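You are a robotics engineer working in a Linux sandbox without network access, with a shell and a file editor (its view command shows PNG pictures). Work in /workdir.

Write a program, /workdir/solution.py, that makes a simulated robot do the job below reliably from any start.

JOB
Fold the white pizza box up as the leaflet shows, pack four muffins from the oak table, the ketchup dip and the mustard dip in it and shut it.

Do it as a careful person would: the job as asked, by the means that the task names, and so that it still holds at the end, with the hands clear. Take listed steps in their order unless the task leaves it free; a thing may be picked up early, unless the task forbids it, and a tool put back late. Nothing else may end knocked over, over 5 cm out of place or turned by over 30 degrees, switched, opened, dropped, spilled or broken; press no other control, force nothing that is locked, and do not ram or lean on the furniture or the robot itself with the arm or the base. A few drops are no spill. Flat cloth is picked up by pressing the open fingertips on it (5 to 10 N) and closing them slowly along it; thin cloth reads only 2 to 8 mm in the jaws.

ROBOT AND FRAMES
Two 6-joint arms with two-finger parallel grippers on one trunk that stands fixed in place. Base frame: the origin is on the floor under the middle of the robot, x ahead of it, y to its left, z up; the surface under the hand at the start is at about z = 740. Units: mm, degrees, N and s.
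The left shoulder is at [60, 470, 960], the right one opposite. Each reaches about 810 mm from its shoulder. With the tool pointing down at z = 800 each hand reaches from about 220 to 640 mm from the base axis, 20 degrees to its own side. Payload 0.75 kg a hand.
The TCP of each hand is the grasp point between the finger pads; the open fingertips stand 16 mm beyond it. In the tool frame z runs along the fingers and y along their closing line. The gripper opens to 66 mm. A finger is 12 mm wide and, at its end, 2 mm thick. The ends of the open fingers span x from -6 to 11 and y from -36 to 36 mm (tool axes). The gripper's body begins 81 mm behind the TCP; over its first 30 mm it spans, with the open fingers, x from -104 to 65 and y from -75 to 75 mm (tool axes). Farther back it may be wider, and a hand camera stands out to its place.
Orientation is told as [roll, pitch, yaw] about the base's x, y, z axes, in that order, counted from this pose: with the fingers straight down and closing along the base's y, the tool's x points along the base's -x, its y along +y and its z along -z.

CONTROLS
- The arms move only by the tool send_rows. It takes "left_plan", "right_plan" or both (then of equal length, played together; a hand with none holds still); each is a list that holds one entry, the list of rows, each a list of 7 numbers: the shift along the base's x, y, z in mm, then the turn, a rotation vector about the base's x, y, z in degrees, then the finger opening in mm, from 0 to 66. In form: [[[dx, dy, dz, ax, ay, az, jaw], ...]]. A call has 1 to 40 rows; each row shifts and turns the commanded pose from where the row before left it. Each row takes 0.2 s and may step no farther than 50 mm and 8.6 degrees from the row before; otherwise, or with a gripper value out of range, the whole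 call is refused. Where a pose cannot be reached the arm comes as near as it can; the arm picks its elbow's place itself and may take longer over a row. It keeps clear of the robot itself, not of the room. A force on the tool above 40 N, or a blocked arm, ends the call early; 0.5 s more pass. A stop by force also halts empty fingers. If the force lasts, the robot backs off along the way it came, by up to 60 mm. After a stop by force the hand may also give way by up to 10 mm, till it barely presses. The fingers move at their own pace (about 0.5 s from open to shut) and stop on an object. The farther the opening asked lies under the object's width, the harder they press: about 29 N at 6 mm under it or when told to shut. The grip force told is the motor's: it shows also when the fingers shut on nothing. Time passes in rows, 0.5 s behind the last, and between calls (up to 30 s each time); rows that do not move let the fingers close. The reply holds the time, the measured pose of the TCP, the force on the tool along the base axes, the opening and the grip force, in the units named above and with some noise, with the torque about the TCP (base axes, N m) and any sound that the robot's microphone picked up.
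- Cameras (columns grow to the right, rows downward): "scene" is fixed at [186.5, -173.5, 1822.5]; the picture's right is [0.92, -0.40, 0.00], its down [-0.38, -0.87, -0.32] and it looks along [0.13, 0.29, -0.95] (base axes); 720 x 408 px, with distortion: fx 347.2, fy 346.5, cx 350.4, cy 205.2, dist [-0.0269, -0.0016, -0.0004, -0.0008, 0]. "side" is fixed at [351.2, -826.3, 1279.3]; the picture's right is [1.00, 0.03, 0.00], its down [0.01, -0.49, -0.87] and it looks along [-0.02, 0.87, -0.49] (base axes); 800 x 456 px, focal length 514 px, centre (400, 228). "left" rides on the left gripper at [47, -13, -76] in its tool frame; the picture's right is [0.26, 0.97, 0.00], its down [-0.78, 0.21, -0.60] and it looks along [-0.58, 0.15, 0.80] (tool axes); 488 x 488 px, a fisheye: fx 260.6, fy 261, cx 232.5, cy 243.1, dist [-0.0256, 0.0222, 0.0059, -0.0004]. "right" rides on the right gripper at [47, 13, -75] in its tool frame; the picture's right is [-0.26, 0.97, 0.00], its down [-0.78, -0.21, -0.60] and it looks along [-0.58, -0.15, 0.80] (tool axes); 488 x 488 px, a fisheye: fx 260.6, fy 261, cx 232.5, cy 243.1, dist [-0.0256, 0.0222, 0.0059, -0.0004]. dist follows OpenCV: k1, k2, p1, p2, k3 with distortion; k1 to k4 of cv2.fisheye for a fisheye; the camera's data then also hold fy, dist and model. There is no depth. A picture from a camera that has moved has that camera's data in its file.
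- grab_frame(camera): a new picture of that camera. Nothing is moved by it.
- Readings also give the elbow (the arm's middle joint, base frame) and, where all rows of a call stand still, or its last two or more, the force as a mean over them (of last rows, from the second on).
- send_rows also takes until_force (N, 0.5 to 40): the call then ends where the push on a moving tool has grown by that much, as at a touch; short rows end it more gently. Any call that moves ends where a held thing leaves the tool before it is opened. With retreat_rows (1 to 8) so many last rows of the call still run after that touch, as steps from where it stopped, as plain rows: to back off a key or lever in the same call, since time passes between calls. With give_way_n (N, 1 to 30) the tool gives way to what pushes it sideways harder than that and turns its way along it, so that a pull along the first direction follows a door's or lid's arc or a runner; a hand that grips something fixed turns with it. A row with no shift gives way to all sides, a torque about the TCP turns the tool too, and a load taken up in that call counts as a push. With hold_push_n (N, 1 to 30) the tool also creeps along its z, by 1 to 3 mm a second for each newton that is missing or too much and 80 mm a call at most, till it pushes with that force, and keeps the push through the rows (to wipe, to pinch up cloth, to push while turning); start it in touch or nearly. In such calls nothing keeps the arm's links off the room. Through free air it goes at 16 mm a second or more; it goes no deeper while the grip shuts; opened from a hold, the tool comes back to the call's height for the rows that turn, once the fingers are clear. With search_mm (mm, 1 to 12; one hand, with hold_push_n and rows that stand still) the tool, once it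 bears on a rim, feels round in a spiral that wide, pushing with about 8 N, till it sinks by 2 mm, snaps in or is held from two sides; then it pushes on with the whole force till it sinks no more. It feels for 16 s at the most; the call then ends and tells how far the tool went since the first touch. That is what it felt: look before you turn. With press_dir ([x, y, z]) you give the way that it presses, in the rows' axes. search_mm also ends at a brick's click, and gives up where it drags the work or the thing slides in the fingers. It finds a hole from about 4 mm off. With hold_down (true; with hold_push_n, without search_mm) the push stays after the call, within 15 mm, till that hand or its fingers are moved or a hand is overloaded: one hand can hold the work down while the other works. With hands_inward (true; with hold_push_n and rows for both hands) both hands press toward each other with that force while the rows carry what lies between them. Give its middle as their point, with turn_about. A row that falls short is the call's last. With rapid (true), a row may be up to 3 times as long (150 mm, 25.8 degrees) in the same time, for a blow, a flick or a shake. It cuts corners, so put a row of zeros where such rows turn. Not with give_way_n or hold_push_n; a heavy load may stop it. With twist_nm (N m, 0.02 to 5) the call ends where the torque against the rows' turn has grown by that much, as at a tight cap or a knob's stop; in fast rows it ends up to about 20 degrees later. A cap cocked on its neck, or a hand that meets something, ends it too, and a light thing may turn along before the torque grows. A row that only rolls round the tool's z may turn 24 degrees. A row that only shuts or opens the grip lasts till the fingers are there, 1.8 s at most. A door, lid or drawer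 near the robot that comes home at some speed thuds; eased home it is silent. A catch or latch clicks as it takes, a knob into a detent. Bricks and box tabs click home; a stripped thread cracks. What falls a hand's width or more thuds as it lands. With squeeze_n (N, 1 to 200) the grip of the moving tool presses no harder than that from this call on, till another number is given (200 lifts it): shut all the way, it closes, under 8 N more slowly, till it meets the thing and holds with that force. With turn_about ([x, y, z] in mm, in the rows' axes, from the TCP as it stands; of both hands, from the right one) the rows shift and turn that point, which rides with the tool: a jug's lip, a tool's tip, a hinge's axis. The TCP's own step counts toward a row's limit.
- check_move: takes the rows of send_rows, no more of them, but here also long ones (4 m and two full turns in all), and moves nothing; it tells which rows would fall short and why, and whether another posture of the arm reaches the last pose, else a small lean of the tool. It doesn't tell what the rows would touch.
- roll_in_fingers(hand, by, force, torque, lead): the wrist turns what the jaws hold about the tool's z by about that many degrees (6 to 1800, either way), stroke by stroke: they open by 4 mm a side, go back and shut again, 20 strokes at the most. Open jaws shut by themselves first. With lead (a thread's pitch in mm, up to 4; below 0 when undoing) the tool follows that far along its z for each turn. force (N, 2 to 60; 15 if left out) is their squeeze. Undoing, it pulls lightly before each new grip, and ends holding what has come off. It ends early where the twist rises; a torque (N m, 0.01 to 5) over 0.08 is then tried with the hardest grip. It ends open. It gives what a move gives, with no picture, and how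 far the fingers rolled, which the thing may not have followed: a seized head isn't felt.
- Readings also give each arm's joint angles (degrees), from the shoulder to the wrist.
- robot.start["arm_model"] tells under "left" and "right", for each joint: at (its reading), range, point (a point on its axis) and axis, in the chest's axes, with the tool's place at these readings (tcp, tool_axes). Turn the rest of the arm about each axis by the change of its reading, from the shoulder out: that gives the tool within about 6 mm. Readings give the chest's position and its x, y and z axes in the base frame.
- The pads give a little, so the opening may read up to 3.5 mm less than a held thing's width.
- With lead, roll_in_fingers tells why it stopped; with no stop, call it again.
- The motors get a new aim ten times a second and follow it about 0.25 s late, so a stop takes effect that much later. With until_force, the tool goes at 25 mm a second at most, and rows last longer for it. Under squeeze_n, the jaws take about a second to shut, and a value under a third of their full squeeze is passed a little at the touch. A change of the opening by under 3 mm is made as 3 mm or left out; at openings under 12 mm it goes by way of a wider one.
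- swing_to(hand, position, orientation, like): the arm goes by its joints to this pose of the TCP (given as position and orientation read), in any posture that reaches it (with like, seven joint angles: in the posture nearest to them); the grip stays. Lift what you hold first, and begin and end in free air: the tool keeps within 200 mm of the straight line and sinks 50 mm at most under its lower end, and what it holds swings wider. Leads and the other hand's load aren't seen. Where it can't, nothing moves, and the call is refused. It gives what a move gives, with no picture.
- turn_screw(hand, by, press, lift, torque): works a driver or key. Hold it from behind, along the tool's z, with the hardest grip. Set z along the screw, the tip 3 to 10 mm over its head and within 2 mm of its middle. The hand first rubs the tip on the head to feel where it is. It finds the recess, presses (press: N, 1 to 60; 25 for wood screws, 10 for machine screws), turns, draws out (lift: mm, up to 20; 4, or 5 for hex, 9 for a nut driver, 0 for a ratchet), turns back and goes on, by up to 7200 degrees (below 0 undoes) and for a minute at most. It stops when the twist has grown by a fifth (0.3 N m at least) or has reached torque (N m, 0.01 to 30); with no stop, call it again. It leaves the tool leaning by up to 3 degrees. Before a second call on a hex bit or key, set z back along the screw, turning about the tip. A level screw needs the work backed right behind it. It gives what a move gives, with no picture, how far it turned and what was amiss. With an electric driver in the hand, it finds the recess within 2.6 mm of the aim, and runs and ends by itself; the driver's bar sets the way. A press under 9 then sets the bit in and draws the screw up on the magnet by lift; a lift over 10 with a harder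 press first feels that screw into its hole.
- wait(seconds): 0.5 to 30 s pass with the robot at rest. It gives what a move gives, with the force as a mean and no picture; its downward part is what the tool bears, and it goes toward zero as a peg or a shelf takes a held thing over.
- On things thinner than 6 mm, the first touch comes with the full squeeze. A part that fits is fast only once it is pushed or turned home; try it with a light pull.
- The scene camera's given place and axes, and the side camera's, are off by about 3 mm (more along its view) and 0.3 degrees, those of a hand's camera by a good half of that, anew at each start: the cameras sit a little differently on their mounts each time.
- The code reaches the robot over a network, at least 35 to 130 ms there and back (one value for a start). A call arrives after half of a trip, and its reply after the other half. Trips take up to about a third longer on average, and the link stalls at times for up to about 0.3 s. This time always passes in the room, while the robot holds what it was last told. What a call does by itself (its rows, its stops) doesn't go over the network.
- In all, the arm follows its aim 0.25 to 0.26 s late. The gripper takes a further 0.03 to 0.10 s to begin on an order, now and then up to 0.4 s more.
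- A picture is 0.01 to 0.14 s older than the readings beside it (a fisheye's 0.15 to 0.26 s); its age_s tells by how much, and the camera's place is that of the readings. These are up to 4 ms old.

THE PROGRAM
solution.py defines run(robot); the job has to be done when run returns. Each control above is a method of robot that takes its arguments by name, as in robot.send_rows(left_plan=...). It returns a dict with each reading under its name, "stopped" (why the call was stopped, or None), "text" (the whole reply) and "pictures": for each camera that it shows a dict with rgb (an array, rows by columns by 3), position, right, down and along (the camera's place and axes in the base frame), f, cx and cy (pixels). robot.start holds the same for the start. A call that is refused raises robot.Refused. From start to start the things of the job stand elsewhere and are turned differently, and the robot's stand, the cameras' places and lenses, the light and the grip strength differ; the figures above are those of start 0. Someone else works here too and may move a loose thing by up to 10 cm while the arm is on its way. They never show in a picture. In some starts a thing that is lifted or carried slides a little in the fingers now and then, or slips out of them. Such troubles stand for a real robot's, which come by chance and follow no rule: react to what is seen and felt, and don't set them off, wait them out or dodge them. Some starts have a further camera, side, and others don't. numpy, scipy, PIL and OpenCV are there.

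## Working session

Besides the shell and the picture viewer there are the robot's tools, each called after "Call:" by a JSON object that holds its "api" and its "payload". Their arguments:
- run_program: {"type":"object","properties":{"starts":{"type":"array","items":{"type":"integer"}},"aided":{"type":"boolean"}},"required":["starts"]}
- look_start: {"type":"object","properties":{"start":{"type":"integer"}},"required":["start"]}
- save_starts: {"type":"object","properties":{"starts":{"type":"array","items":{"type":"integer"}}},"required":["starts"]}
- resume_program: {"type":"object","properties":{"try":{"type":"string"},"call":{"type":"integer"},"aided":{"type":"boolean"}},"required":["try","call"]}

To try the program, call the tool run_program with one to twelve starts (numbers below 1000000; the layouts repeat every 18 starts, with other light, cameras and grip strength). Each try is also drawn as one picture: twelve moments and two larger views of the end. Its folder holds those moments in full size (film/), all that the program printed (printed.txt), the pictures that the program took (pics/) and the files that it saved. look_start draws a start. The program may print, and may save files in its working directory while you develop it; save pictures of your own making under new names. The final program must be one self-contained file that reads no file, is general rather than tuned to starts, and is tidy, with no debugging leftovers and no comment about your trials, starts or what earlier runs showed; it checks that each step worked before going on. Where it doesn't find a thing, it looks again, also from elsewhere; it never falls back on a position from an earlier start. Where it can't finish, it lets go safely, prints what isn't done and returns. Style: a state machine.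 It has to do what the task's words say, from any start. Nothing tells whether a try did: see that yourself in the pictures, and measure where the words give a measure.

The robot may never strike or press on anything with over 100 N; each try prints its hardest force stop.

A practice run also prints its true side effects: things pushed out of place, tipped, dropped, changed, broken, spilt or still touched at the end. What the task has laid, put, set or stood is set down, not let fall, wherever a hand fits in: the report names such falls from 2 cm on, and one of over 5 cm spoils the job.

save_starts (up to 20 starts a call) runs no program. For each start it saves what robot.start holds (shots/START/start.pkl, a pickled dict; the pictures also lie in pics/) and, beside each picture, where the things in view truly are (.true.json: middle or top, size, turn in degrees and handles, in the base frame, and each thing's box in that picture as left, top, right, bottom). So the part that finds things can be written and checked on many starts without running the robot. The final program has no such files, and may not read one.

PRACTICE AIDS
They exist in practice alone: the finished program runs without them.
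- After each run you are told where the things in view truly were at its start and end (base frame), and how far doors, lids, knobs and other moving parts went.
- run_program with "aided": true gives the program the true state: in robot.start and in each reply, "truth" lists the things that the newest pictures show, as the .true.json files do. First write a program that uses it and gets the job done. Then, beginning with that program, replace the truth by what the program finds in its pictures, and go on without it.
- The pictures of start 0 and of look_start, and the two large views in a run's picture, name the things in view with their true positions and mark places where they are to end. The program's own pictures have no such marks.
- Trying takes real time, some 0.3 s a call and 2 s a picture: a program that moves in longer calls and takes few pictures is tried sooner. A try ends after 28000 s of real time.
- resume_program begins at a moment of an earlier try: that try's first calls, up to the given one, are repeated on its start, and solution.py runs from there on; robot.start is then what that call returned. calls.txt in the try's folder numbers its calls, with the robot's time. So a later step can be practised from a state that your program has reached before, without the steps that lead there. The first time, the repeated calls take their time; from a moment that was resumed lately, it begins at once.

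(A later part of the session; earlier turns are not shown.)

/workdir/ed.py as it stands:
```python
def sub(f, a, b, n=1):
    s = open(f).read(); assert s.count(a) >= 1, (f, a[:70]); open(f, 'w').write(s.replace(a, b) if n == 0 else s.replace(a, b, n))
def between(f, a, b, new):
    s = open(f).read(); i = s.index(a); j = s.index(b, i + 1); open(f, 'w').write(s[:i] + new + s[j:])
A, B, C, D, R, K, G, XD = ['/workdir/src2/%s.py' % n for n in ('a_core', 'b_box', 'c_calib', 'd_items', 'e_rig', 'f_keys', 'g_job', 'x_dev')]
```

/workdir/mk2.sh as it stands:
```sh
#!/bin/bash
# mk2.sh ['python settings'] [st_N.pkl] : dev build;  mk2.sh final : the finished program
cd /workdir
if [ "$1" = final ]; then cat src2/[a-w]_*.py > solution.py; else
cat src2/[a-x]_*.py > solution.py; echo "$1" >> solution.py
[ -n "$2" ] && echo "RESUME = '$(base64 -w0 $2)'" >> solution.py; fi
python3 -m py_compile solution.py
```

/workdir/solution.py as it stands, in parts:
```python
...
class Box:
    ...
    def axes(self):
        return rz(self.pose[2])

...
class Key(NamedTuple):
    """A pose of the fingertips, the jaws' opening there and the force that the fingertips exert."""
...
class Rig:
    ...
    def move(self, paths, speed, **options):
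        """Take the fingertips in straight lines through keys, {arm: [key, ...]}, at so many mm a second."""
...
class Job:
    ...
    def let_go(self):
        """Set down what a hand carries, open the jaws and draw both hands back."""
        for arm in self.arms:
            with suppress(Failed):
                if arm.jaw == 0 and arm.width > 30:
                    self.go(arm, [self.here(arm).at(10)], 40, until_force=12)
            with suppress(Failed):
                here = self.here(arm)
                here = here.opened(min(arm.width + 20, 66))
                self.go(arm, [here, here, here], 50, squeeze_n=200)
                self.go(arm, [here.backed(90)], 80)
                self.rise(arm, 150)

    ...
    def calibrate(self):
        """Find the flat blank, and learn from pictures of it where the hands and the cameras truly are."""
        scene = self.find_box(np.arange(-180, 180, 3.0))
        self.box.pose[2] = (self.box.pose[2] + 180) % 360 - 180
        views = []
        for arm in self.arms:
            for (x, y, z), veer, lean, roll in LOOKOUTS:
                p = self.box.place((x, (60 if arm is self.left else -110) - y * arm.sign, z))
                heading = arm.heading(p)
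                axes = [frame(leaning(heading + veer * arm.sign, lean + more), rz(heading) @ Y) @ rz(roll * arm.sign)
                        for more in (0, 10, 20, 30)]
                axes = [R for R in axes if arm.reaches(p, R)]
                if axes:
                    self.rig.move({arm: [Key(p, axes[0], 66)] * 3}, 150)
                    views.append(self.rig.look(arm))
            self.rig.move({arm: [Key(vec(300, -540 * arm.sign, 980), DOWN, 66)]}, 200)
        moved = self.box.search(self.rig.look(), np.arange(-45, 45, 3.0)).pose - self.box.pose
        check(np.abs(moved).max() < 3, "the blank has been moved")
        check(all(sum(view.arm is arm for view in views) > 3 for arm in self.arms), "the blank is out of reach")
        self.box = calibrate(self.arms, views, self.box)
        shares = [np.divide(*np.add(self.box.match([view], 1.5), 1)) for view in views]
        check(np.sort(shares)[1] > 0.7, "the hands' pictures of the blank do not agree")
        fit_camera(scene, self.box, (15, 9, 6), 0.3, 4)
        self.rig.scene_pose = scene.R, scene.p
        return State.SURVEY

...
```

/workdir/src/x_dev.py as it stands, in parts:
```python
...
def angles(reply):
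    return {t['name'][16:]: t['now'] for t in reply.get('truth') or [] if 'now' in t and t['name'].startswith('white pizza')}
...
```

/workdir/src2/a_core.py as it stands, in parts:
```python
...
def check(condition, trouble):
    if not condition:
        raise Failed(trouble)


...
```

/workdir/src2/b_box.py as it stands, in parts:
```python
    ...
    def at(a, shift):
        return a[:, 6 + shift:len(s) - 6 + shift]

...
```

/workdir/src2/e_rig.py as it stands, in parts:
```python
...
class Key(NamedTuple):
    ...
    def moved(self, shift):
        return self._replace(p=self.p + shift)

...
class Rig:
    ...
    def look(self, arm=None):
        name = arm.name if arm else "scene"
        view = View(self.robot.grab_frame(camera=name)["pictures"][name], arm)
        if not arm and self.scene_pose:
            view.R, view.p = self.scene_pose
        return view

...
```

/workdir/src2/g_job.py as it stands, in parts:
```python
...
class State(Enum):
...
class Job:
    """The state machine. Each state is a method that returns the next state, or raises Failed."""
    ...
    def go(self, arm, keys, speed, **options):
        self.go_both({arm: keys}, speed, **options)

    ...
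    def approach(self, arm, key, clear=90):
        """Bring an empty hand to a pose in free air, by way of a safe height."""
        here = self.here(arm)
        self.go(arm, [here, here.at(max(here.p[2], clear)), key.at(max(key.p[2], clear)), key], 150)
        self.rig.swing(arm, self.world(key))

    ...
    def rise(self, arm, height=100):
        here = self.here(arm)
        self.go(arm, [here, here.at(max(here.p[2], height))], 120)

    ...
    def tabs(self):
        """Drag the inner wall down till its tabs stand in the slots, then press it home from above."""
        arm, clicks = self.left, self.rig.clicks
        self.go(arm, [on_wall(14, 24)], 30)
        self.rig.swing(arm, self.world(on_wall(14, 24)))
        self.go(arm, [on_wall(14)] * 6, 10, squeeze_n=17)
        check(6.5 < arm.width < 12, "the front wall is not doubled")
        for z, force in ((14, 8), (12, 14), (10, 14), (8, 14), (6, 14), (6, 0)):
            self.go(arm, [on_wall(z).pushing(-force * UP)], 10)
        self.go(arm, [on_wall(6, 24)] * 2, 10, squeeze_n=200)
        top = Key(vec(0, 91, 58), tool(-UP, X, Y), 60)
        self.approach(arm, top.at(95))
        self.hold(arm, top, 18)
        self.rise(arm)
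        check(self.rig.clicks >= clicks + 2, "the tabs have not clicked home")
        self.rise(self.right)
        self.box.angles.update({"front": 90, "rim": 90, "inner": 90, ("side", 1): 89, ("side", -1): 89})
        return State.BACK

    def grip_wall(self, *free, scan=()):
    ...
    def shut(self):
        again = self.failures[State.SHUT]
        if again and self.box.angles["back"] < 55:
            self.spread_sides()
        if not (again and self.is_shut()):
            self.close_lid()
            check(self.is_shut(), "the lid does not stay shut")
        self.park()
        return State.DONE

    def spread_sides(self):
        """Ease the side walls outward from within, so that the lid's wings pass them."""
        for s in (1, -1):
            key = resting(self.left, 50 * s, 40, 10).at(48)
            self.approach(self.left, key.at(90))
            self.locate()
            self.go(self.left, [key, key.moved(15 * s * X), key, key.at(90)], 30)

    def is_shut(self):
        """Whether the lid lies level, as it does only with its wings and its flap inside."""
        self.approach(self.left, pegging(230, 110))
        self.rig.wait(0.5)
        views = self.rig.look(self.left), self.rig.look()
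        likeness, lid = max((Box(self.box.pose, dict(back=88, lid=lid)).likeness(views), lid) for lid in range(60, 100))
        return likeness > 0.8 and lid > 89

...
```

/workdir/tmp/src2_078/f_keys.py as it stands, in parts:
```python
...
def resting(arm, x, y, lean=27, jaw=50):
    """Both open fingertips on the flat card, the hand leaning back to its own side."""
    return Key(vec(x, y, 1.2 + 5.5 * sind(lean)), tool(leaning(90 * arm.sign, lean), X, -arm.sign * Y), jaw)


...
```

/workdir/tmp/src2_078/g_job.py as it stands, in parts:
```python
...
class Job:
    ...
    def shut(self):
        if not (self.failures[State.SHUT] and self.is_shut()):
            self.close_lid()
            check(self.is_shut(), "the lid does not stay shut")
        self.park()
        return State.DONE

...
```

```bash
cd /workdir && cp tmp/final_078.py solution.py; for d in runs/084*; do echo $d; grep -E 'side[FN] [0-9]{2}|!!|STOP' $d/log.txt | cut -c1-150; sed -n '/== SHUT/,$p' $d/log.txt | grep -E '^==|fit|END|r \[-?0 -77 52|r \[-?0 -86|l \[-?(50|65)' | cut -c1-170; done
```

```text
runs/084_start36008
!! FAILED 84 the box is not as it should be box [406 9 -15 0]
 STOP 107 stopped in row 9 (right hand): the force on the tool passed its limit at 40 N (the readings are from after the stop); the commanded pose is 
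!! FAILED 107 stopped in row 9 (right hand): the force on the tool passed its limit at 40 N (the readings are from after the stop); the commanded pose
 fit 187 [398.2 9.8 -0.3] d [-0.8 3.8 0.7] sideF 92.3/92.9 earFf -13.6/-30.5 earFb -11.9/0.1 156/203 106/112 380/433
!! FAILED 201 the side slipped off the finger earFb=-33 sideN=3
 fit 245 [401.9 9 -0.7] d [-1.1 4 0.3] sideN 86.9/87.7 earNf -13.2/-27.9 earNb -14.1/-13.3 121/164 155/195 218/316
!! FAILED 554 a wing has caught on a side wall 
!! FAILED 600 a wing has caught on a side wall 
!! FAILED 656 a wing has caught on a side wall 
!! FAILED 702 a wing has caught on a side wall 
!! FAILED 748 a wing has caught on a side wall 
== SHUT call 539 t 1102 back=18 wingN=88
 fit 547 [377.3 21.2 3 ] d [-2.7 4.2 0 ] back 17.3/18.0 lid -0.1/-1.2 171/201 291/325 357/377
 552 L1611 r [-0 -86 75] off [-0.3 -0.2 1.1] w66.0 f0 F[-5 -8 6] back=90 lid=25
 553 L1612 r [-0 -77 52] off [7.2 0.1 21.2] w66.0 f0 F[-15 -22 26] earFb=99 lid=38 rim=93 inner=87 box [383 24 5 0]
== RECOVER call 554 t 1131 
 fit 563 [380.9 30.5 4.9] d [-2.1 6.5 -0.1] 326/364
== SURVEY call 563 t 1146 earFb=90 back=52 lid=16 sideN=90
== SHUT call 566 t 1150 
 567 L1578 l [50 40 90] off [0.1 1.5 -1.7] w50.7 f0 F[-9 11 -1] 
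 fit 572 [380.3 29.8 5.3] d [-2.7 5.8 0.3] 131/177 0/0 272/334
 573 L1578 l [50 40 90] off [-1.3 -0 1 ] w50.7 f0 F[-2 3 -5] 
 574 L1578 l [-50 40 90] off [-0.2 -1.2 2.8] w50.7 f0 F[6 -10 -4] 
 fit 579 [381.6 30.6 4.9] d [-2.4 6.6 0.9] 164/173 0/0 275/350
 580 L1578 l [-50 40 90] off [0.2 0.4 1.8] w50.7 f0 F[-2 2 -6] 
 fit 593 [381.3 28.5 5.1] d [-1.7 4.5 0.1] back 39.6/52.4 lid 13.8/15.4 161/179 43/192 335/364
 598 L1611 r [0 -86 75] off [-1.2 -0.6 -0.7] w66.0 f0 F[-7 -5 4] back=90 lid=26
 599 L1612 r [-0 -77 52] off [6.9 1.4 21.8] w66.0 f0 F[-16 -21 27] earFb=99 lid=38 rim=94 box [387 32 7 0]
== RECOVER call 600 t 1209 
 fit 609 [384.9 37.9 7.8] d [-1.1 4.9 0.8] 292/364
== SURVEY call 609 t 1224 earFb=90 wingF=84 back=52 lid=17
== CLEAR call 612 t 1229 
== ALIGN call 612 t 1229 
 fit 618 [384.8 38.7 7.6] d [-1.2 5.7 0.6] 49/50 0/0 260/355
== SHUT call 622 t 1245 box [403 10 -1 0]
 623 L1578 l [50 40 90] off [-0.2 2.5 -1.4] w50.3 f0 F[-7 7 1] 
 fit 628 [401.1 15.2 0.1] d [-1.9 5.2 1.1] 94/122 0/5 262/347
 629 L1578 l [50 40 90] off [-1.3 -0.7 1.4] w50.3 f0 F[-2 2 -5] 
 630 L1578 l [-50 40 90] off [0.7 1 2.2] w50.3 f0 F[8 -11 -1] 
 fit 635 [402.8 16 -0.6] d [-1.2 6 0.4] 159/191 0/5 252/349
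 636 L1578 l [-50 40 90] off [1.8 1 1.6] w50.3 f0 F[-1 2 -5] 
 fit 649 [401.8 14 -0.1] d [-1.2 4 0.9] back 34.0/51.8 lid 24.1/16.4 163/181 13/173 306/363
 654 L1611 r [-0 -86 75] off [-0.1 0.3 -0.8] w65.6 f1 F[-6 -6 5] back=90 lid=27
 655 L1612 r [-0 -77 52] off [6.2 2.4 21.6] w66.0 f1 F[-15 -19 24] earFb=99 lid=38 box [407 18 1 0]
== RECOVER call 656 t 1303 
 fit 665 [406.2 24.8 2 ] d [-0.8 6.8 1 ] 324/363
== SURVEY call 665 t 1318 earFb=90 wingF=81 back=52 lid=18
== SHUT call 668 t 1323 
 669 L1578 l [50 40 90] off [-0.6 -1.7 -0.8] w49.6 f0 F[-12 11 -0] sideF=90
 fit 674 [405.7 24.3 1.9] d [-1.3 6.3 0.9] 131/163 0/0 289/346
 675 L1578 l [50 40 90] off [0.5 -1.3 1.9] w49.6 f0 F[-2 1 -5] 
 676 L1578 l [-50 40 90] off [-1.1 1 4.8] w49.6 f0 F[8 -10 -1] 
 fit 681 [407.1 24.6 1.2] d [-0.9 6.6 0.2] 136/174 0/0 283/347
 682 L1578 l [-50 40 90] off [0.6 0.2 1.6] w49.6 f0 F[-2 1 -5] 
 fit 695 [406 22.8 1.5] d [-1 4.8 0.5] back 40.8/51.5 lid 16.6/17.4 158/178 45/195 326/363
 700 L1611 r [-0 -86 75] off [-2.5 0.7 -0.5] w66.0 f0 F[-7 -5 5] back=89 lid=26
 701 L1612 r [0 -77 52] off [4.9 1.3 20.4] w66.0 f0 F[-18 -24 25] earFb=100 back=91 lid=38 earFf=91 box [411 26 2 0]
== RECOVER call 702 t 1382 
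 fit 711 [409.2 33 2.8] d [-0.8 6 0.8] 321/362
== SURVEY call 711 t 1396 earFb=90 back=51 lid=18
== SHUT call 714 t 1402 
 715 L1578 l [50 40 90] off [-3.7 2.1 -2 ] w51.0 f0 F[-11 11 -0] 
 fit 720 [408.5 32.6 2.9] d [-1.5 5.6 0.9] 106/171 0/0 294/348
 721 L1578 l [50 40 90] off [-0.3 0.1 2.3] w51.0 f0 F[-2 2 -5] 
 722 L1578 l [-50 40 90] off [-0.9 -0.9 0.2] w51.0 f0 F[7 -10 -2] 
 fit 727 [409.4 33.1 2.5] d [-1.6 6.1 0.5] 166/185 0/0 293/347
 728 L1578 l [-50 40 90] off [2.6 1.2 1.5] w51.0 f0 F[-1 2 -6] 
 fit 741 [408.9 30.9 2.8] d [-1.1 3.9 0.8] back 42.1/50.9 lid 16.4/17.8 155/178 46/201 348/362
 746 L1611 r [-0 -86 75] off [-1.9 -0.2 -0.1] w65.6 f0 F[-6 -6 5] back=90 lid=27
 747 L1612 r [-0 -77 52] off [6.9 1.1 21.5] w66.0 f2 F[-17 -20 24] earFb=97 lid=39 box [414 34 4 0]
END 756 1476 s; real 1122 back=51 lid=18 [('muff', -49, -35, 16, 0), ('muff', 4, 36, 16, 0), ('muff', 59, 35, 16, 0), ('muff', -50, 33, 16, 0), ('ketc', 61, -34, 15, 0), 
runs/084_start900014
 fit 107 [392.1 9 0.7] d [-2.9 1 0.7] sideF 93.0/92.7 earFf -7.9/-30.1 earFb -10.3/0.0 141/198 94/94 283/380
 fit 131 [396 10.9 0.8] d [-1 0.9 -0.2] sideN 86.2/87.3 earNf -13.3/0.0 earNb -13.5/-13.0 150/159 165/190 313/386
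!! FAILED 430 a wing has caught on a side wall 
!! FAILED 476 a wing has caught on a side wall 
!! FAILED 494 the box is not as it should be 
!! FAILED 540 a wing has caught on a side wall 
!! FAILED 596 a wing has caught on a side wall 
!! FAILED 642 a wing has caught on a side wall 
== SHUT call 415 t 909 back=18
 fit 423 [380 18.1 3.7] d [-2 0.1 0.7] back 17.2/18.1 lid 0.2/-1.3 171/202 271/329 263/383
 428 L1611 r [-0 -86 75] off [1.1 -1.3 -0.4] w65.5 f0 F[-7 -8 6] back=90 lid=24
 429 L1612 r [-0 -77 52] off [8.7 0.5 19.6] w66.1 f1 F[-14 -21 25] lid=38 earFb=98 box [386 25 5 0]
== RECOVER call 430 t 938 
 fit 439 [381.8 28.5 6.3] d [-4.2 3.5 1.3] 238/362
== SURVEY call 439 t 952 back=52 sideN=90 lid=16 earFb=89
== SHUT call 442 t 957 
 443 L1578 l [50 40 90] off [-1 -0.2 0.3] w50.9 f0 F[-8 11 1] sideF=91
 fit 448 [383.6 27.4 5.8] d [-2.4 2.4 0.8] 131/167 0/0 179/352
 449 L1578 l [50 40 90] off [-0.4 -0.6 0.5] w50.9 f0 F[-0 2 -6] 
 450 L1578 l [-50 40 90] off [0 -1.2 2.3] w50.9 f0 F[6 -10 -3] 
 fit 455 [385.3 28.2 5.2] d [-1.7 3.2 0.2] 120/125 0/0 182/343
 456 L1578 l [-50 40 90] off [-0.7 0.6 1.1] w50.9 f0 F[-1 2 -6] 
 fit 469 [383.4 27.4 5.8] d [-2.6 1.4 0.8] back 39.4/52.4 lid 13.1/15.3 152/176 46/194 252/360
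 474 L1611 r [0 -86 75] off [-0.4 0.1 -1.3] w66.1 f0 F[-7 -7 5] back=90 lid=27
 475 L1612 r [0 -77 52] off [6.5 0.5 19.3] w66.1 f0 F[-14 -19 24] lid=38 earFb=96 earNf=91 box [389 35 7 0]
== RECOVER call 476 t 1014 
 fit 485 [384.3 36.4 7.4] d [-4.7 1.4 0.4] 221/361
== SURVEY call 485 t 1028 back=52 lid=17 earFb=89 wingF=86
== CLEAR call 488 t 1033 
== ALIGN call 488 t 1033 
 fit 494 [387.5 37.3 7 ] d [-1.5 2.3 0 ] 49/51 0/0 155/358
== RECOVER call 494 t 1040 
 fit 503 [383 33.2 8.1] d [-6 -1.8 1.1] 212/356
== SURVEY call 503 t 1051 
== SHUT call 506 t 1056 
 507 L1578 l [50 40 90] off [0 1.3 0.1] w51.5 f0 F[-8 11 -0] 
 fit 512 [387.1 37.1 7.1] d [-1.9 2.1 0.1] 93/124 0/0 168/345
 513 L1578 l [50 40 90] off [-0.1 -0.3 -0.5] w51.5 f0 F[-1 2 -6] box [392 36 6 0]
 514 L1578 l [-50 40 90] off [1 1.4 -0.5] w51.5 f0 F[6 -11 -3] 
 fit 519 [390.1 38.4 6.2] d [-1.9 2.4 0.2] 117/125 0/0 153/338
 520 L1578 l [-50 40 90] off [1.1 0.5 0.2] w51.5 f0 F[-0 2 -6] box [390 36 7 0]
 fit 533 [387.7 36.2 6.9] d [-2.3 0.2 -0.1] back 34.4/51.7 lid 24.1/16.6 157/182 49/172 226/358
 538 L1611 r [0 -86 75] off [-1.5 0.8 -0.8] w66.1 f0 F[-8 -5 5] back=90 lid=27
 539 L1612 r [-0 -77 52] off [5.7 1 20.9] w66.1 f0 F[-16 -19 23] lid=38 earFb=102 box [392 42 8 0]
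== RECOVER call 540 t 1113 
 fit 549 [387.5 45.1 8.4] d [-5.5 2.1 0.4] 299/358
== SURVEY call 549 t 1127 back=52 lid=18 earFb=89 wingF=83
== CLEAR call 552 t 1132 
== ALIGN call 552 t 1132 
 fit 558 [390.7 45 7.6] d [-2.3 2 -0.4] 49/50 0/0 245/359
== SHUT call 562 t 1147 box [400 11 0 0]
 563 L1578 l [50 40 90] off [-1.5 2.1 -0.1] w50.4 f0 F[-12 11 -0] 
 fit 568 [397.6 13.8 0 ] d [-2.4 2.8 0 ] 89/125 0/0 261/353
 569 L1578 l [50 40 90] off [-0.6 -0.7 0.5] w50.4 f0 F[-1 2 -5] 
 570 L1578 l [-50 40 90] off [0.7 0.1 0.8] w50.4 f0 F[9 -11 -1] 
 fit 575 [399.2 14.4 -0.4] d [-1.8 3.4 -0.4] 160/168 0/0 184/339
 576 L1578 l [-50 40 90] off [1.3 0.4 0.7] w50.4 f0 F[0 1 -6] 
 fit 589 [398.1 11.9 -0.2] d [-1.9 -0.1 -0.2] back 39.3/51.5 lid 17.9/17.0 164/180 48/191 265/361
 594 L1611 r [0 -86 75] off [-1.3 1 -2 ] w65.9 f0 F[-6 -6 6] back=90 lid=27
 595 L1612 r [-0 -77 52] off [5.3 1.2 19.5] w66.1 f0 F[-17 -23 25] lid=38 earFb=101 box [403 19 1 0]
== RECOVER call 596 t 1203 
 fit 605 [398.8 24.6 2.1] d [-5.2 5.6 1.1] 283/359
== SURVEY call 605 t 1217 back=51 lid=18 earFb=89
== SHUT call 608 t 1222 
 609 L1578 l [50 40 90] off [-0.9 0.8 -0.7] w50.9 f0 F[-10 12 0] 
 fit 614 [402.5 20.2 1 ] d [-1.5 1.2 0 ] 104/137 0/0 194/353
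 615 L1578 l [50 40 90] off [-0.1 0.5 1 ] w50.9 f0 F[-0 2 -6] box [406 20 1 0]
 616 L1578 l [-50 40 90] off [0.6 -1.9 1.8] w50.9 f0 F[8 -11 -2] 
 fit 621 [404 22.3 0.6] d [-2 2.3 -0.4] 119/124 0/0 224/339
 622 L1578 l [-50 40 90] off [0.7 0.4 -0.3] w50.9 f0 F[-2 1 -6] box [404 20 1 0]
 fit 635 [402 20.4 1.3] d [-2 0.4 0.3] back 40.2/51.2 lid 17.9/17.5 161/177 47/191 258/361
 640 L1611 r [-0 -86 75] off [-1 0.3 -0.1] w66.1 f0 F[-6 -6 6] back=90 lid=27
 641 L1612 r [-0 -77 52] off [6 1.4 20.4] w66.1 f0 F[-14 -22 24] lid=38 earFb=101 earFf=91 box [407 27 2 0]
END 650 1293 s; real 998 lid=18 [('muff', 4, 39, 16, 0), ('muff', 59, 38, 16, 0), ('muff', -47, -31, 16, 0), ('muff', -51, 36, 16, 0), ('ketc', 6, -33, 15, 0), ('must', 5
```

```bash
cd /workdir; python3 - <<'E'
from ed import *
sub(G, '''        again = self.failures[State.SHUT]
        if again and self.box.angles["back"] < 55:
            self.spread_sides()
        if not (again and self.is_shut()):
''', '''        if not (self.failures[State.SHUT] and self.is_shut()):
''')
between(G, '''    def spread_sides(self):''', '''    def is_shut(self):''', '')
sub(G, '''        self.rise(self.right)
        self.box.angles.update({"front": 90, "rim": 90, "inner": 90, ("side", 1): 89, ("side", -1): 89})
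        return State.BACK
''', '''        self.box.angles.update(front=90, rim=90, inner=90)
        for s in (1, -1):
            if self.box.angles["side", s] > 88.5:
                self.ease_out(s)
            self.box.angles["side", s] = 89
        self.rise(self.right)
        return State.BACK

    def ease_out(self, s):
        """Nudge a side wall outward from within: if it leaned inward, the lid's wing would land on its edge."""
        key = resting(self.left, 50 * s, 40, 10).at(48)
        self.approach(self.left, key.at(90))
        self.go(self.left, [key, key.moved(14 * s * X), key.moved(14 * s * X), key, key.at(100)], 30)
''')
E
grep -E '^== TABS' runs/084*/log.txt; ./mk2.sh 'VERBOSE=("TABS","SHUT")' runs/084_start36008/st_$(grep -E '^== TABS' runs/084_start36008/log.txt | awk '{print $4}').pkl
```

```text
runs/084_start36008/log.txt:== TABS call 325 t 689 front=90 rim=70 inner=109
runs/084_start900014/log.txt:== TABS call 210 t 508 inner=109 front=90 rim=70 box [398 5 0 0]
```

Call:
{"api": "resume_program", "payload": {"try": "084_start36008", "call": 325, "aided": true}}

```text
start 36008: the program ran to its end; ended at 1191 s after 246 calls; force stops 1, the hardest at 40 N; side effects: none; picture: runs/085_start36008/film.png
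truly, at the start (base frame, mm): white pizza box middle [405.0, -1.0, 741.0], turned 140.0 degrees; muffin middle [349.0, 233.0, 756.0], turned 25.0 degrees; white pizza box inside top [404.0, -2.0, 743.0], turned 140.0 degrees; muffin middle [549.0, 245.0, 756.0], turned 92.0 degrees; muffin middle [445.0, 265.0, 756.0], turned 67.0 degrees; muffin middle [242.0, 238.0, 756.0], turned -39.0 degrees; ketchup dip middle [500.0, -440.0, 755.0], turned -43.0 degrees; mustard dip middle [482.0, -595.0, 755.0], turned -84.0 degrees; white pizza box left back ear middle [419.0, -172.0, 741.0], turned to 0.0 degrees (shut 90.0, open 0.0); white pizza box left lid wing middle [331.0, -263.0, 741.0], turned to 0.0 degrees (shut 90.0, open 0.0); white pizza box back wall middle [325.0, -97.0, 741.0], turned to -0.0 degrees (shut 90.0, open 0.0); white pizza box lid middle [249.0, -190.0, 741.0], turned to 0.0 degrees (shut 90.0, open 0.0); white pizza box left side middle [498.0, -77.0, 741.0], turned to 0.0 degrees (shut 90.0, open 0.0); white pizza box right back ear middle [234.0, -19.0, 741.0], turned to 0.0 degrees (shut 90.0, open 0.0); white pizza box right lid wing middle [162.0, -123.0, 741.0], turned to 0.0 degrees (shut 90.0, open 0.0); white pizza box lid flap middle [175.0, -279.0, 741.0], turned to 0.0 degrees (shut 90.0, open 0.0)
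truly, at the end (base frame, mm): white pizza box middle [379.0, 17.0, 741.0], turned -178.0 degrees; muffin middle [326.0, -17.0, 759.0], turned 67.0 degrees; white pizza box inside top [379.0, 15.0, 743.0], turned -178.0 degrees; muffin middle [378.0, 53.0, 759.0], turned 98.0 degrees; muffin middle [430.0, 55.0, 759.0], turned 120.0 degrees; muffin middle [322.0, 50.0, 759.0], turned 104.0 degrees; ketchup dip middle [437.0, -15.0, 758.0], turned -45.0 degrees; mustard dip middle [382.0, -17.0, 758.0], turned -65.0 degrees
truly, parts that move: white pizza box left back ear turns from 90 (shut) to 0 (open) degrees: 0 at the start, -33.2 to 149.7 on the way, 89.5 at the end; white pizza box left lid wing turns from 90 (shut) to 0 (open) degrees: 0 at the start, 0 to 147.4 on the way, 88.2 at the end; white pizza box back wall turns from 90 (shut) to 0 (open) degrees: -0 at the start, -3.3 to 90.4 on the way, 87.8 at the end; white pizza box lid turns from 90 (shut) to 0 (open) degrees: 0 at the start, -3.2 to 93.2 on the way, 93.2 at the end; white pizza box left side turns from 90 (shut) to 0 (open) degrees: 0 at the start, 0 to 155.4 on the way, 89.5 at the end; white pizza box right back ear turns from 90 (shut) to 0 (open) degrees: 0 at the start, -27.9 to 149.5 on the way, 89.5 at the end; white pizza box right lid wing turns from 90 (shut) to 0 (open) degrees: 0 at the start, 0 to 147.4 on the way, 88.2 at the end; white pizza box lid flap turns from 90 (shut) to 0 (open) degrees: 0 at the start, -25.9 to 123.9 on the way, 86.7 at the end
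The box is folded, packed and shut.
```

```bash
cd /workdir && for d in runs/085*; do echo $d; sed -n '/== TABS/,/== BACK/p' $d/log.txt | tail -9 | cut -c1-170;  grep -E '!!|STOP|^==|r \[-?0 -77 52|END' $d/log.txt | cut -c1-150; done; ./mk2.sh 'VERBOSE=("TABS","SHUT")' runs/084_start900014/st_210.pkl
```

```text
runs/085_start36008
 335 L1380 l [-0 93 6] off [2.1 -3.6 7.9] w23.5 f0 F[-1 1 -2] 
 336 L1382 l [0 91 95] off [0.5 -2.1 4.8] w59.8 f0 F[10 -11 -1] 
 338 L1383 l [-0 91 64] off [0.1 -0.8 -0.2] w59.8 f0 F[2 -4 4] 
 339 L1383 l [-0 91 58] off [0.2 -0.6 0.2] w59.8 f0 F[5 -5 21] inner=90 rim=89
 340 L1384 l [-0 91 100] off [0.2 -0.1 1.3] w59.8 f0 F[-2 1 -6] 
 341 L1389 l [50 40 90] off [0.6 2.1 -2.7] w50.0 f0 F[-13 11 -1] sideF=91
 343 L1389 l [50 40 100] off [-1 0 1.9] w50.0 f0 F[-2 1 -6] sideF=90
 344 L1391 r [1 -62 100] off [-1.5 -0.2 -1.6] w0.0 f25 F[-2 -1 -5] 
== BACK call 344 t 723 
== TABS call 325 t 0 
== BACK call 344 t 723 
== WINGS call 367 t 788 back=90 sideN=90 lid=8 box [401 6 -2 0]
== FLAP call 395 t 899 flap=-12 lid=-2 wingF=147 wingN=88 box [384 16 5 0]
== PACK call 409 t 937 flap=73 lid=-1 wingF=88 box [379 16 2 0]
== SHUT call 535 t 1118 back=19
 549 L1611 r [0 -77 52] off [1.6 0.1 -0.5] w66.0 f0 F[-2 -5 7] 
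END 571 1191 s; real 357 [('muff', -54, -35, 16, 0), ('muff', 2, 32, 16, 0), ('muff', 54, 31, 16, 0), ('muff', -54, 32, 16, 0), ('ketc', 57, -39, 15, 
```

Call:
{"api": "resume_program", "payload": {"try": "084_start900014", "call": 210, "aided": true}}

```text
start 900014: the program ran to its end; ended at 993 s after 244 calls; force stops 0; side effects: none; picture: runs/086_start900014/film.png
truly, at the start (base frame, mm): white pizza box middle [373.0, -10.0, 741.0], turned -168.0 degrees; muffin middle [585.0, 283.0, 756.0], turned 94.0 degrees; white pizza box inside top [374.0, -12.0, 743.0], turned -168.0 degrees; muffin middle [302.0, 253.0, 756.0], turned -33.0 degrees; muffin middle [389.0, 353.0, 756.0], turned 36.0 degrees; muffin middle [285.0, 335.0, 756.0], turned 7.0 degrees; ketchup dip middle [244.0, -380.0, 755.0], turned 104.0 degrees; mustard dip middle [349.0, -485.0, 755.0], turned -155.0 degrees; white pizza box right back ear middle [283.0, -156.0, 741.0], turned to 0.0 degrees (shut 90.0, open 0.0); white pizza box back wall middle [401.0, -133.0, 741.0], turned to -0.0 degrees (shut 90.0, open 0.0); white pizza box right side middle [256.0, -36.0, 741.0], turned to 0.0 degrees (shut 90.0, open 0.0); white pizza box inner wall middle [333.0, 174.0, 741.0], turned to -0.0 degrees (shut 90.0, open 0.0); white pizza box wall top middle [340.0, 143.0, 741.0], turned to -0.0 degrees (shut 90.0, open 0.0); white pizza box front wall middle [346.0, 112.0, 741.0], turned to -0.0 degrees (shut 90.0, open 0.0); white pizza box lid middle [427.0, -250.0, 741.0], turned to 0.0 degrees (shut 90.0, open 0.0); white pizza box right lid wing middle [320.0, -277.0, 741.0], turned to 0.0 degrees (shut 90.0, open 0.0)
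truly, at the end (base frame, mm): white pizza box middle [381.0, 21.0, 741.0], turned -177.0 degrees; muffin middle [379.0, 57.0, 759.0], turned 14.0 degrees; white pizza box inside top [381.0, 19.0, 743.0], turned -177.0 degrees; muffin middle [433.0, 57.0, 759.0], turned 118.0 degrees; muffin middle [328.0, -15.0, 759.0], turned 59.0 degrees; muffin middle [325.0, 52.0, 759.0], turned 41.0 degrees; ketchup dip middle [382.0, -14.0, 758.0], turned 140.0 degrees; mustard dip middle [436.0, -12.0, 758.0], turned -150.0 degrees; spindle middle [475.0, -880.0, 824.0], turned -90.0 degrees; spindle holder middle [475.0, -880.0, 754.0], turned -90.0 degrees
truly, parts that move: white pizza box right back ear turns from 90 (shut) to 0 (open) degrees: 0 at the start, -27.9 to 149.2 on the way, 89.5 at the end; white pizza box back wall turns from 90 (shut) to 0 (open) degrees: -0 at the start, -2.5 to 90.4 on the way, 87.8 at the end; white pizza box right side turns from 90 (shut) to 0 (open) degrees: 0 at the start, 0 to 146.4 on the way, 89.5 at the end; white pizza box inner wall turns from 90 (shut) to 0 (open) degrees: -0 at the start, -0 to 109.5 on the way, 89.5 at the end; white pizza box wall top turns from 90 (shut) to 0 (open) degrees: -0 at the start, -0 to 97.4 on the way, 89.8 at the end; white pizza box front wall turns from 90 (shut) to 0 (open) degrees: -0 at the start, -0.1 to 90.4 on the way, 89.5 at the end; white pizza box lid turns from 90 (shut) to 0 (open) degrees: 0 at the start, -3 to 93.4 on the way, 93.4 at the end; white pizza box right lid wing turns from 90 (shut) to 0 (open) degrees: 0 at the start, -0.1 to 147.5 on the way, 88.2 at the end
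The box is folded, packed and shut.
```

```bash
cd /workdir && cp tmp/final_078.py solution.py; for d in runs/086*; do echo $d; sed -n '/== TABS/,/== BACK/p' $d/log.txt | tail -9 | cut -c1-170;  grep -E '!!|STOP|^==|r \[-?0 -77 52|END' $d/log.txt | cut -c1-150; done
```

```text
runs/086_start900014
 220 L1380 l [-0 93 6] off [2.4 -1.9 8 ] w24.5 f0 F[-1 1 -3] inner=99
 221 L1382 l [-0 91 95] off [1 -1.5 4.1] w60.5 f0 F[8 -8 -2] 
 223 L1383 l [0 91 64] off [-0.7 0.6 0.1] w60.5 f0 F[2 -2 3] 
 224 L1383 l [-0 91 58] off [-0.8 0.1 0.4] w59.9 f0 F[9 -11 28] inner=89 rim=90
 225 L1384 l [-0 91 100] off [0.8 -0.1 1.4] w60.5 f0 F[-1 3 -5] 
 226 L1389 l [50 40 90] off [-0.8 1.6 -0.7] w50.6 f0 F[-11 11 1] sideF=91
 228 L1389 l [50 40 100] off [0.3 0.2 1.1] w50.6 f0 F[-1 1 -4] sideF=89
 229 L1391 r [0 -63 100] off [-0.7 -0.9 -1 ] w0.0 f26 F[-1 -1 -6] 
== BACK call 229 t 540 
== TABS call 210 t 0 
== BACK call 229 t 540 
== WINGS call 252 t 605 back=90 sideN=89 lid=8 box [399 8 0 0]
== FLAP call 280 t 714 flap=-13 lid=-2 wingF=147 wingN=88 box [385 19 6 0]
== PACK call 294 t 752 flap=73 wingF=88 box [380 20 3 0]
== SHUT call 418 t 920 back=18
 432 L1611 r [0 -77 52] off [-0.7 1.1 0.7] w66.1 f2 F[-6 -7 7] 
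END 454 992 s; real 331 [('muff', 3, 36, 16, 0), ('muff', 57, 33, 16, 0), ('muff', -52, -33, 16, 0), ('muff', -51, 34, 16, 0), ('ketc', 2, -35, 15, 0)
```

```bash
cd /workdir; cat > tmp/exp.py <<'E'
VERBOSE=("NEAR_SIDE",); UNTIL="BACK_EARS"
_go = Job.go_both
def stepwise(self, paths, speed, **o):
    if self.state.name == "NEAR_SIDE" and len(paths) == 2 and len(paths[self.right]) == 13:
        for i, j in ((0, 3), (3, 5), (5, 7), (7, 9), (9, 11), (11, 13)):
            _go(self, {a: k[i:j] for a, k in paths.items()}, speed, **o); self.rig.look(self.right); say('   ANG', self.rig.robot.angles.get(('side', -1)))
    else: _go(self, paths, speed, **o)
Job.go_both = stepwise
E
./mk2.sh "$(cat tmp/exp.py)" runs/081_start36008/st_179.pkl
```

```text
(no output)
```

Call:
{"api": "resume_program", "payload": {"try": "081_start36008", "call": 179, "aided": true}}

```text
start 36008: the program ran to its end; ended at 417 s after 80 calls; force stops 1, the hardest at 40 N; side effects: none; picture: runs/087_start36008/film.png
truly, at the start (base frame, mm): white pizza box middle [405.0, -1.0, 741.0], turned 140.0 degrees; muffin middle [349.0, 233.0, 756.0], turned 25.0 degrees; white pizza box inside top [404.0, -2.0, 743.0], turned 140.0 degrees; muffin middle [549.0, 245.0, 756.0], turned 92.0 degrees; muffin middle [445.0, 265.0, 756.0], turned 67.0 degrees; muffin middle [242.0, 238.0, 756.0], turned -39.0 degrees; ketchup dip middle [500.0, -440.0, 755.0], turned -43.0 degrees; mustard dip middle [482.0, -595.0, 755.0], turned -84.0 degrees; white pizza box left back ear middle [419.0, -172.0, 741.0], turned to 0.0 degrees (shut 90.0, open 0.0); white pizza box left lid wing middle [331.0, -263.0, 741.0], turned to 0.0 degrees (shut 90.0, open 0.0); white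 pizza box back wall middle [325.0, -97.0, 741.0], turned to -0.0 degrees (shut 90.0, open 0.0); white pizza box lid middle [249.0, -190.0, 741.0], turned to 0.0 degrees (shut 90.0, open 0.0); white pizza box left side middle [498.0, -77.0, 741.0], turned to 0.0 degrees (shut 90.0, open 0.0); white pizza box right back ear middle [234.0, -19.0, 741.0], turned to 0.0 degrees (shut 90.0, open 0.0); white pizza box right lid wing middle [162.0, -123.0, 741.0], turned to 0.0 degrees (shut 90.0, open 0.0); white pizza box lid flap middle [175.0, -279.0, 741.0], turned to 0.0 degrees (shut 90.0, open 0.0)
truly, at the end (base frame, mm): white pizza box middle [407.0, 7.0, 741.0], turned 180.0 degrees; muffin middle [355.0, 296.0, 756.0], turned 34.0 degrees; white pizza box inside top [407.0, 5.0, 743.0], turned 180.0 degrees; muffin middle [444.0, 296.0, 756.0], turned 71.0 degrees; muffin middle [242.0, 238.0, 756.0], turned -39.0 degrees; ketchup dip middle [500.0, -440.0, 755.0], turned -43.0 degrees; mustard dip middle [482.0, -595.0, 755.0], turned -84.0 degrees; muffin middle [549.0, 245.0, 756.0], turned 92.0 degrees; white pizza box right back ear middle [307.0, -115.0, 770.0], turned to -12.7 degrees (shut 90.0, open 0.0); white pizza box left side middle [499.0, 7.0, 770.0], turned to 87.8 degrees (shut 90.0, open 0.0); white pizza box right side middle [314.0, 7.0, 770.0], turned to 87.1 degrees (shut 90.0, open 0.0); white pizza box left front ear middle [508.0, 128.0, 770.0], turned to -18.0 degrees (shut 90.0, open 0.0); white pizza box back wall middle [406.0, -119.0, 742.0], turned to 0.0 degrees (shut 90.0, open 0.0); white pizza box front wall middle [407.0, 132.0, 742.0], turned to 0.0 degrees (shut 90.0, open 0.0); white pizza box left back ear middle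 [508.0, -115.0, 770.0], turned to -18.0 degrees (shut 90.0, open 0.0); white pizza box wall top middle [407.0, 164.0, 742.0], turned to -0.0 degrees (shut 90.0, open 0.0)
truly, parts that move: white pizza box left back ear turns from 90 (shut) to 0 (open) degrees: 0 at the start, -18 to 0.3 on the way, -18 at the end; white pizza box left lid wing turns from 90 (shut) to 0 (open) degrees: 0 at the start, 0 to 0.4 on the way, 0.3 at the end; white pizza box back wall turns from 90 (shut) to 0 (open) degrees: -0 at the start, -0.1 to 0.1 on the way, 0 at the end; white pizza box lid turns from 90 (shut) to 0 (open) degrees: 0 at the start, 0 to 0.1 on the way, -0 at the end; white pizza box left side turns from 90 (shut) to 0 (open) degrees: 0 at the start, 0 to 149.1 on the way, 87.8 at the end; white pizza box right back ear turns from 90 (shut) to 0 (open) degrees: 0 at the start, -27.3 to 0.3 on the way, -12.7 at the end; white pizza box right lid wing turns from 90 (shut) to 0 (open) degrees: 0 at the start, 0 to 0.4 on the way, 0.4 at the end; white pizza box lid flap turns from 90 (shut) to 0 (open) degrees: 0 at the start, 0 to 0.5 on the way, 0.5 at the end
The box is folded, packed and shut.
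```

```bash
cd /workdir && cp tmp/final_078.py solution.py; cut -c1-190 runs/087*/log.txt | grep -v '^ goal' | head -60
```

```text
== NEAR_SIDE call 179 t 0 
 180 L1248 r [-123 -0 95] off [-0.3 3.8 1.8] w59.8 f0 F[5 11 -2] earFf=-18 sideF=89 box [404 7 0 0]
 182 L1249 l [35 10 95] off [-0.9 -1 3.1] w50.3 f0 F[12 -9 -2] earFb=-18
 184 L1250 
 fit 187 [402.8 10.9 0.5] d [-1.2 3.9 0.5] sideN -0.0/0.1 176/176 105/118 315/342
 188 L1253 l [35 10 10] off [-1.8 1 -0.1] w50.3 f0 F[3 -2 2] 
 189 L1253 l [35 10 4] off [-2.7 1.5 -1.1] w50.3 f0 F[3 -3 26] 
 190 L1260 r [-123 -0 9] off [-0.4 -0.6 -0.3] w59.8 f0 F[2 3 3] 
 191 L1261 r [-123 -0 2] off [-0.9 -2.1 -0.4] w59.8 f0 F[-0 -0 14] 
 192 L1262 l [35 10 4] off [-2.7 1.7 -1.3] w50.0 f0 F[12 -6 26] r [-119 -0 2] off [3.5 -1.8 -0.5] w62.6 f10 F[-22 -8 5] 
 193 L1263 l [35 10 4] off [-2.6 1.7 -1.3] w50.0 f0 F[18 -9 27] r [-119 0 6] off [3.5 -1.8 -3.6] w62.2 f9 F[-18 1 -7] 
 ANG 1.4
 195 L1263 l [35 10 4] off [-2.6 1.8 -1.3] w50.0 f0 F[17 -10 26] r [-119 0 10] off [3.1 -1.9 -2.3] w62.2 f8 F[-18 -1 -7] sideN=7
 ANG 6.8
 197 L1263 l [35 10 4] off [-2.6 1.8 -1.3] w50.0 f0 F[17 -9 26] r [-118 -0 14] off [2.9 -1.7 -3.7] w62.2 f8 F[-18 -1 -8] sideN=9
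 ANG 9.3
 199 L1263 l [35 10 4] off [-2.7 1.8 -1.2] w50.0 f0 F[14 -5 25] r [-116 -0 20] off [2.5 -2 -3.5] w62.2 f9 F[-16 2 -8] sideN=15
 ANG 15.6
 201 L1263 l [35 10 4] off [-2.6 1.9 -1.2] w50.0 f0 F[17 -9 26] r [-114 -0 27] off [1.4 -2.2 -5 ] w62.2 f8 F[-17 1 -5] sideN=21
 ANG 20.9
 203 L1263 l [35 10 4] off [-3 2 -1.1] w50.0 f0 F[8 -3 24] r [-109 0 35] off [27.2 -15.8 -4.8] w59.8 f0 F[-2 -1 -5] sideN=6
 ANG 6.2
!! FAILED 204 the side slipped off the finger 
== RECOVER call 204 t 323 
 fit 213 [405.4 10.2 0.2] d [-0.6 4.2 0.2] 452/456
== SURVEY call 213 t 338 box [406 6 0 0]
== CLEAR call 216 t 340 
== ALIGN call 216 t 340 
 fit 224 [405.4 10.4 0.2] d [-0.6 4.4 0.2] 151/180 199/208 308/378
== NEAR_SIDE call 224 t 352 
 225 L1248 r [-123 -0 95] off [-0.2 0.1 -2 ] w59.8 f0 F[-4 -11 1] 
 227 L1249 l [35 10 95] off [-0.1 2.2 -0.6] w51.0 f0 F[-10 9 1] 
 229 L1250 
 fit 232 [404.7 10.2 0.3] d [-1.3 4.2 0.3] sideN 5.9/6.2 172/176 104/116 310/338
 233 L1253 l [35 10 10] off [-0.3 1 -1.4] w51.0 f0 F[3 -3 3] 
 234 L1253 l [35 10 4] off [-1.2 0.9 -0.7] w51.0 f0 F[12 -12 25] 
 235 L1260 r [-123 -0 9] off [0.3 -1.9 -0.7] w59.8 f0 F[1 2 2] 
 236 L1261 r [-123 -0 2] off [-0.3 -2.2 -0.5] w59.5 f0 F[1 -4 12] 
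 237 L1262 l [35 10 4] off [-1.3 1.2 -0.9] w50.7 f0 F[22 -12 25] r [-119 -0 2] off [3.5 -3.1 -0.5] w62.2 f8 F[-20 -7 4] 
 238 L1263 l [35 10 4] off [-1.3 1.3 -0.9] w50.7 f0 F[19 -11 27] r [-119 -0 6] off [4.2 -3.3 -0.6] w62.2 f8 F[-17 -2 -4] sideN=10
 ANG 10.3
 240 L1263 l [35 10 4] off [-1.4 1.4 -0.9] w50.3 f0 F[19 -11 26] r [-119 -0 10] off [4.5 -2.7 -0.6] w62.2 f8 F[-17 -2 -4] sideN=14
 ANG 14.6
 242 L1263 l [35 10 4] off [-1.9 1.9 -0.9] w50.7 f0 F[7 -0 25] r [-118 -0 14] off [4.7 -2.9 -1 ] w62.6 f9 F[-17 -2 -3] sideN=18
 ANG 18.0
 244 L1263 l [35 10 4] off [-2.2 2.1 -1 ] w51.0 f1 F[18 -10 26] r [-116 -0 20] off [5.2 -2.8 -0.9] w61.9 f7 F[-17 -1 -3] sideN=24
 ANG 24.5
 246 L1263 l [35 10 4] off [-2.2 2.1 -1 ] w51.0 f1 F[9 -1 27] r [-114 0 27] off [6.1 -2.8 -0.8] w61.9 f8 F[-17 -2 -2] sideN=32
 ANG 32.5
 248 L1263 l [35 10 4] off [-2.3 2.2 -0.9] w51.0 f0 F[6 -0 25] r [-109 -0 35] off [7.9 -3 0.3] w61.2 f5 F[-14 -0 0] sideN=44
 ANG 44.9
 250 L1265 l [35 10 4] off [-2.4 2.3 -0.8] w51.0 f1 F[2 -3 22] r [-126 0 26] off [0.3 0.7 1.5] w59.8 f0 F[5 10 -4] sideN=22
 251 L1267 r [-125 -70 4] off [0.4 -0 0.8] w59.8 f0 F[4 8 -6] 
 252 L1268 r [-39 -70 29] off [-0.5 0.1 2.4] w30.6 f2 F[-7 -2 13] sideN=143 earNf=-16 earNb=-16
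 253 L1270 sideN=146 earNf=-27 earNb=-27
 254 L1271 r [-97 -70 97] off [0.9 0.5 1.1] w49.6 f0 F[1 -0 -5] sideN=87 earNb=-13
 255 L1273 l [35 10 100] off [0 0.4 2.3] w51.0 f0 F[-2 1 -5] 
 256 L1275 
 fit 259 [405.4 11.2 0.4] d [-1.6 4.2 0.4] sideN 86.8/87.1 earNf -13.1/-27.3 earNb -13.4/-12.7 155/169 200/201 268/344
UNTIL 259
```

```bash
cd /workdir && python3 - <<'E'
from ed import *
sub(G, '''                if axes:
                    self.rig.move({arm: [Key(p, axes[0], 66)] * 3}, 150)
                    views.append(self.rig.look(arm))
''', '''                with suppress(Failed):
                    check(axes, "the view is out of reach")
                    self.rig.move({arm: [Key(p, axes[0], 66)] * 3}, 150)
                    views.append(self.rig.look(arm))
''')
E
grep -n -A6 "^def check" src2/a_core.py; ./mk2.sh final; diff tmp/final_078.py solution.py; awk 'length>120' solution.py | wc -l; cp solution.py tmp/final_088.py; rm -rf tmp/src2_088; cp -r src2 tmp/src2_088
```

```text
28:def check(condition, trouble):
29-    if not condition:
30-        raise Failed(trouble)
31-
32-
33-# ---------------------------------------------------------------- geometry
34-
182a183,186
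>     def lag(self):
>         """How far the fingertips are from where they were sent."""
>         return np.linalg.norm(self.pose()[0] - self.pose(self.aim)[0])
> 
976a981
> UPRIGHT = 83.5                                 # the least angle of a side at which the front wall rolls over its ear
1007a1013,1014
>         with suppress(Failed):
>             self.park()
1103c1110,1111
<                 if axes:
---
>                 with suppress(Failed):
>                     check(axes, "the view is out of reach")
1231c1239
<         self.fold_side(1, self.left, Side(1, 55, 27), Side(1, 75, 30), resting(self.right, -55, 35))
---
>         self.fold_side(1, self.left, Side(1, 55, 27), Side(1, 75, 30), 142.5, resting(self.right, -55, 35))
1235c1243
<         self.fold_side(-1, self.right, Side(-1, 0, 20), Side(-1, -70, 15), resting(self.left, 35, 10))
---
>         self.fold_side(-1, self.right, Side(-1, 0, 20), Side(-1, -70, 15), 148, resting(self.left, 35, 10))
1238c1246
<     def fold_side(self, s, arm, lift, sweep, rest):
---
>     def fold_side(self, s, arm, lift, sweep, end, rest):
1243a1252,1253
>         if self.box.angles[name] > UPRIGHT:
>             return
1257c1267
<         start, end = max(10, self.box.angles[name] - 15), 146.5 - 1.5 * s
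---
>         start = max(10, self.box.angles[name] - 15)
1267c1277
<         check(self.box.angles[name] > 83.5, "the side does not stay upright")
---
>         check(self.box.angles[name] > UPRIGHT, "the side does not stay upright")
1376a1387,1391
>         self.box.angles.update(front=90, rim=90, inner=90)
>         for s in (1, -1):
>             if self.box.angles["side", s] > 88.5:
>                 self.ease_out(s)
>             self.box.angles["side", s] = 89
1378d1392
<         self.box.angles.update({"front": 90, "rim": 90, "inner": 90, ("side", 1): 89, ("side", -1): 89})
1380a1395,1400
>     def ease_out(self, s):
>         """Nudge a side wall outward from within: if it leaned inward, the lid's wing would land on its edge."""
>         key = resting(self.left, 50 * s, 40, 10).at(48)
>         self.approach(self.left, key.at(90))
>         self.go(self.left, [key, key.moved(14 * s * X), key.moved(14 * s * X), key, key.at(100)], 30)
> 
1592a1613,1615
>         if right.lag() > 8:
>             self.go(right, [cupping(63), cupping(85, 0, 50, 58)], 50)
>             raise Failed("a wing has caught on a side wall")
0
```

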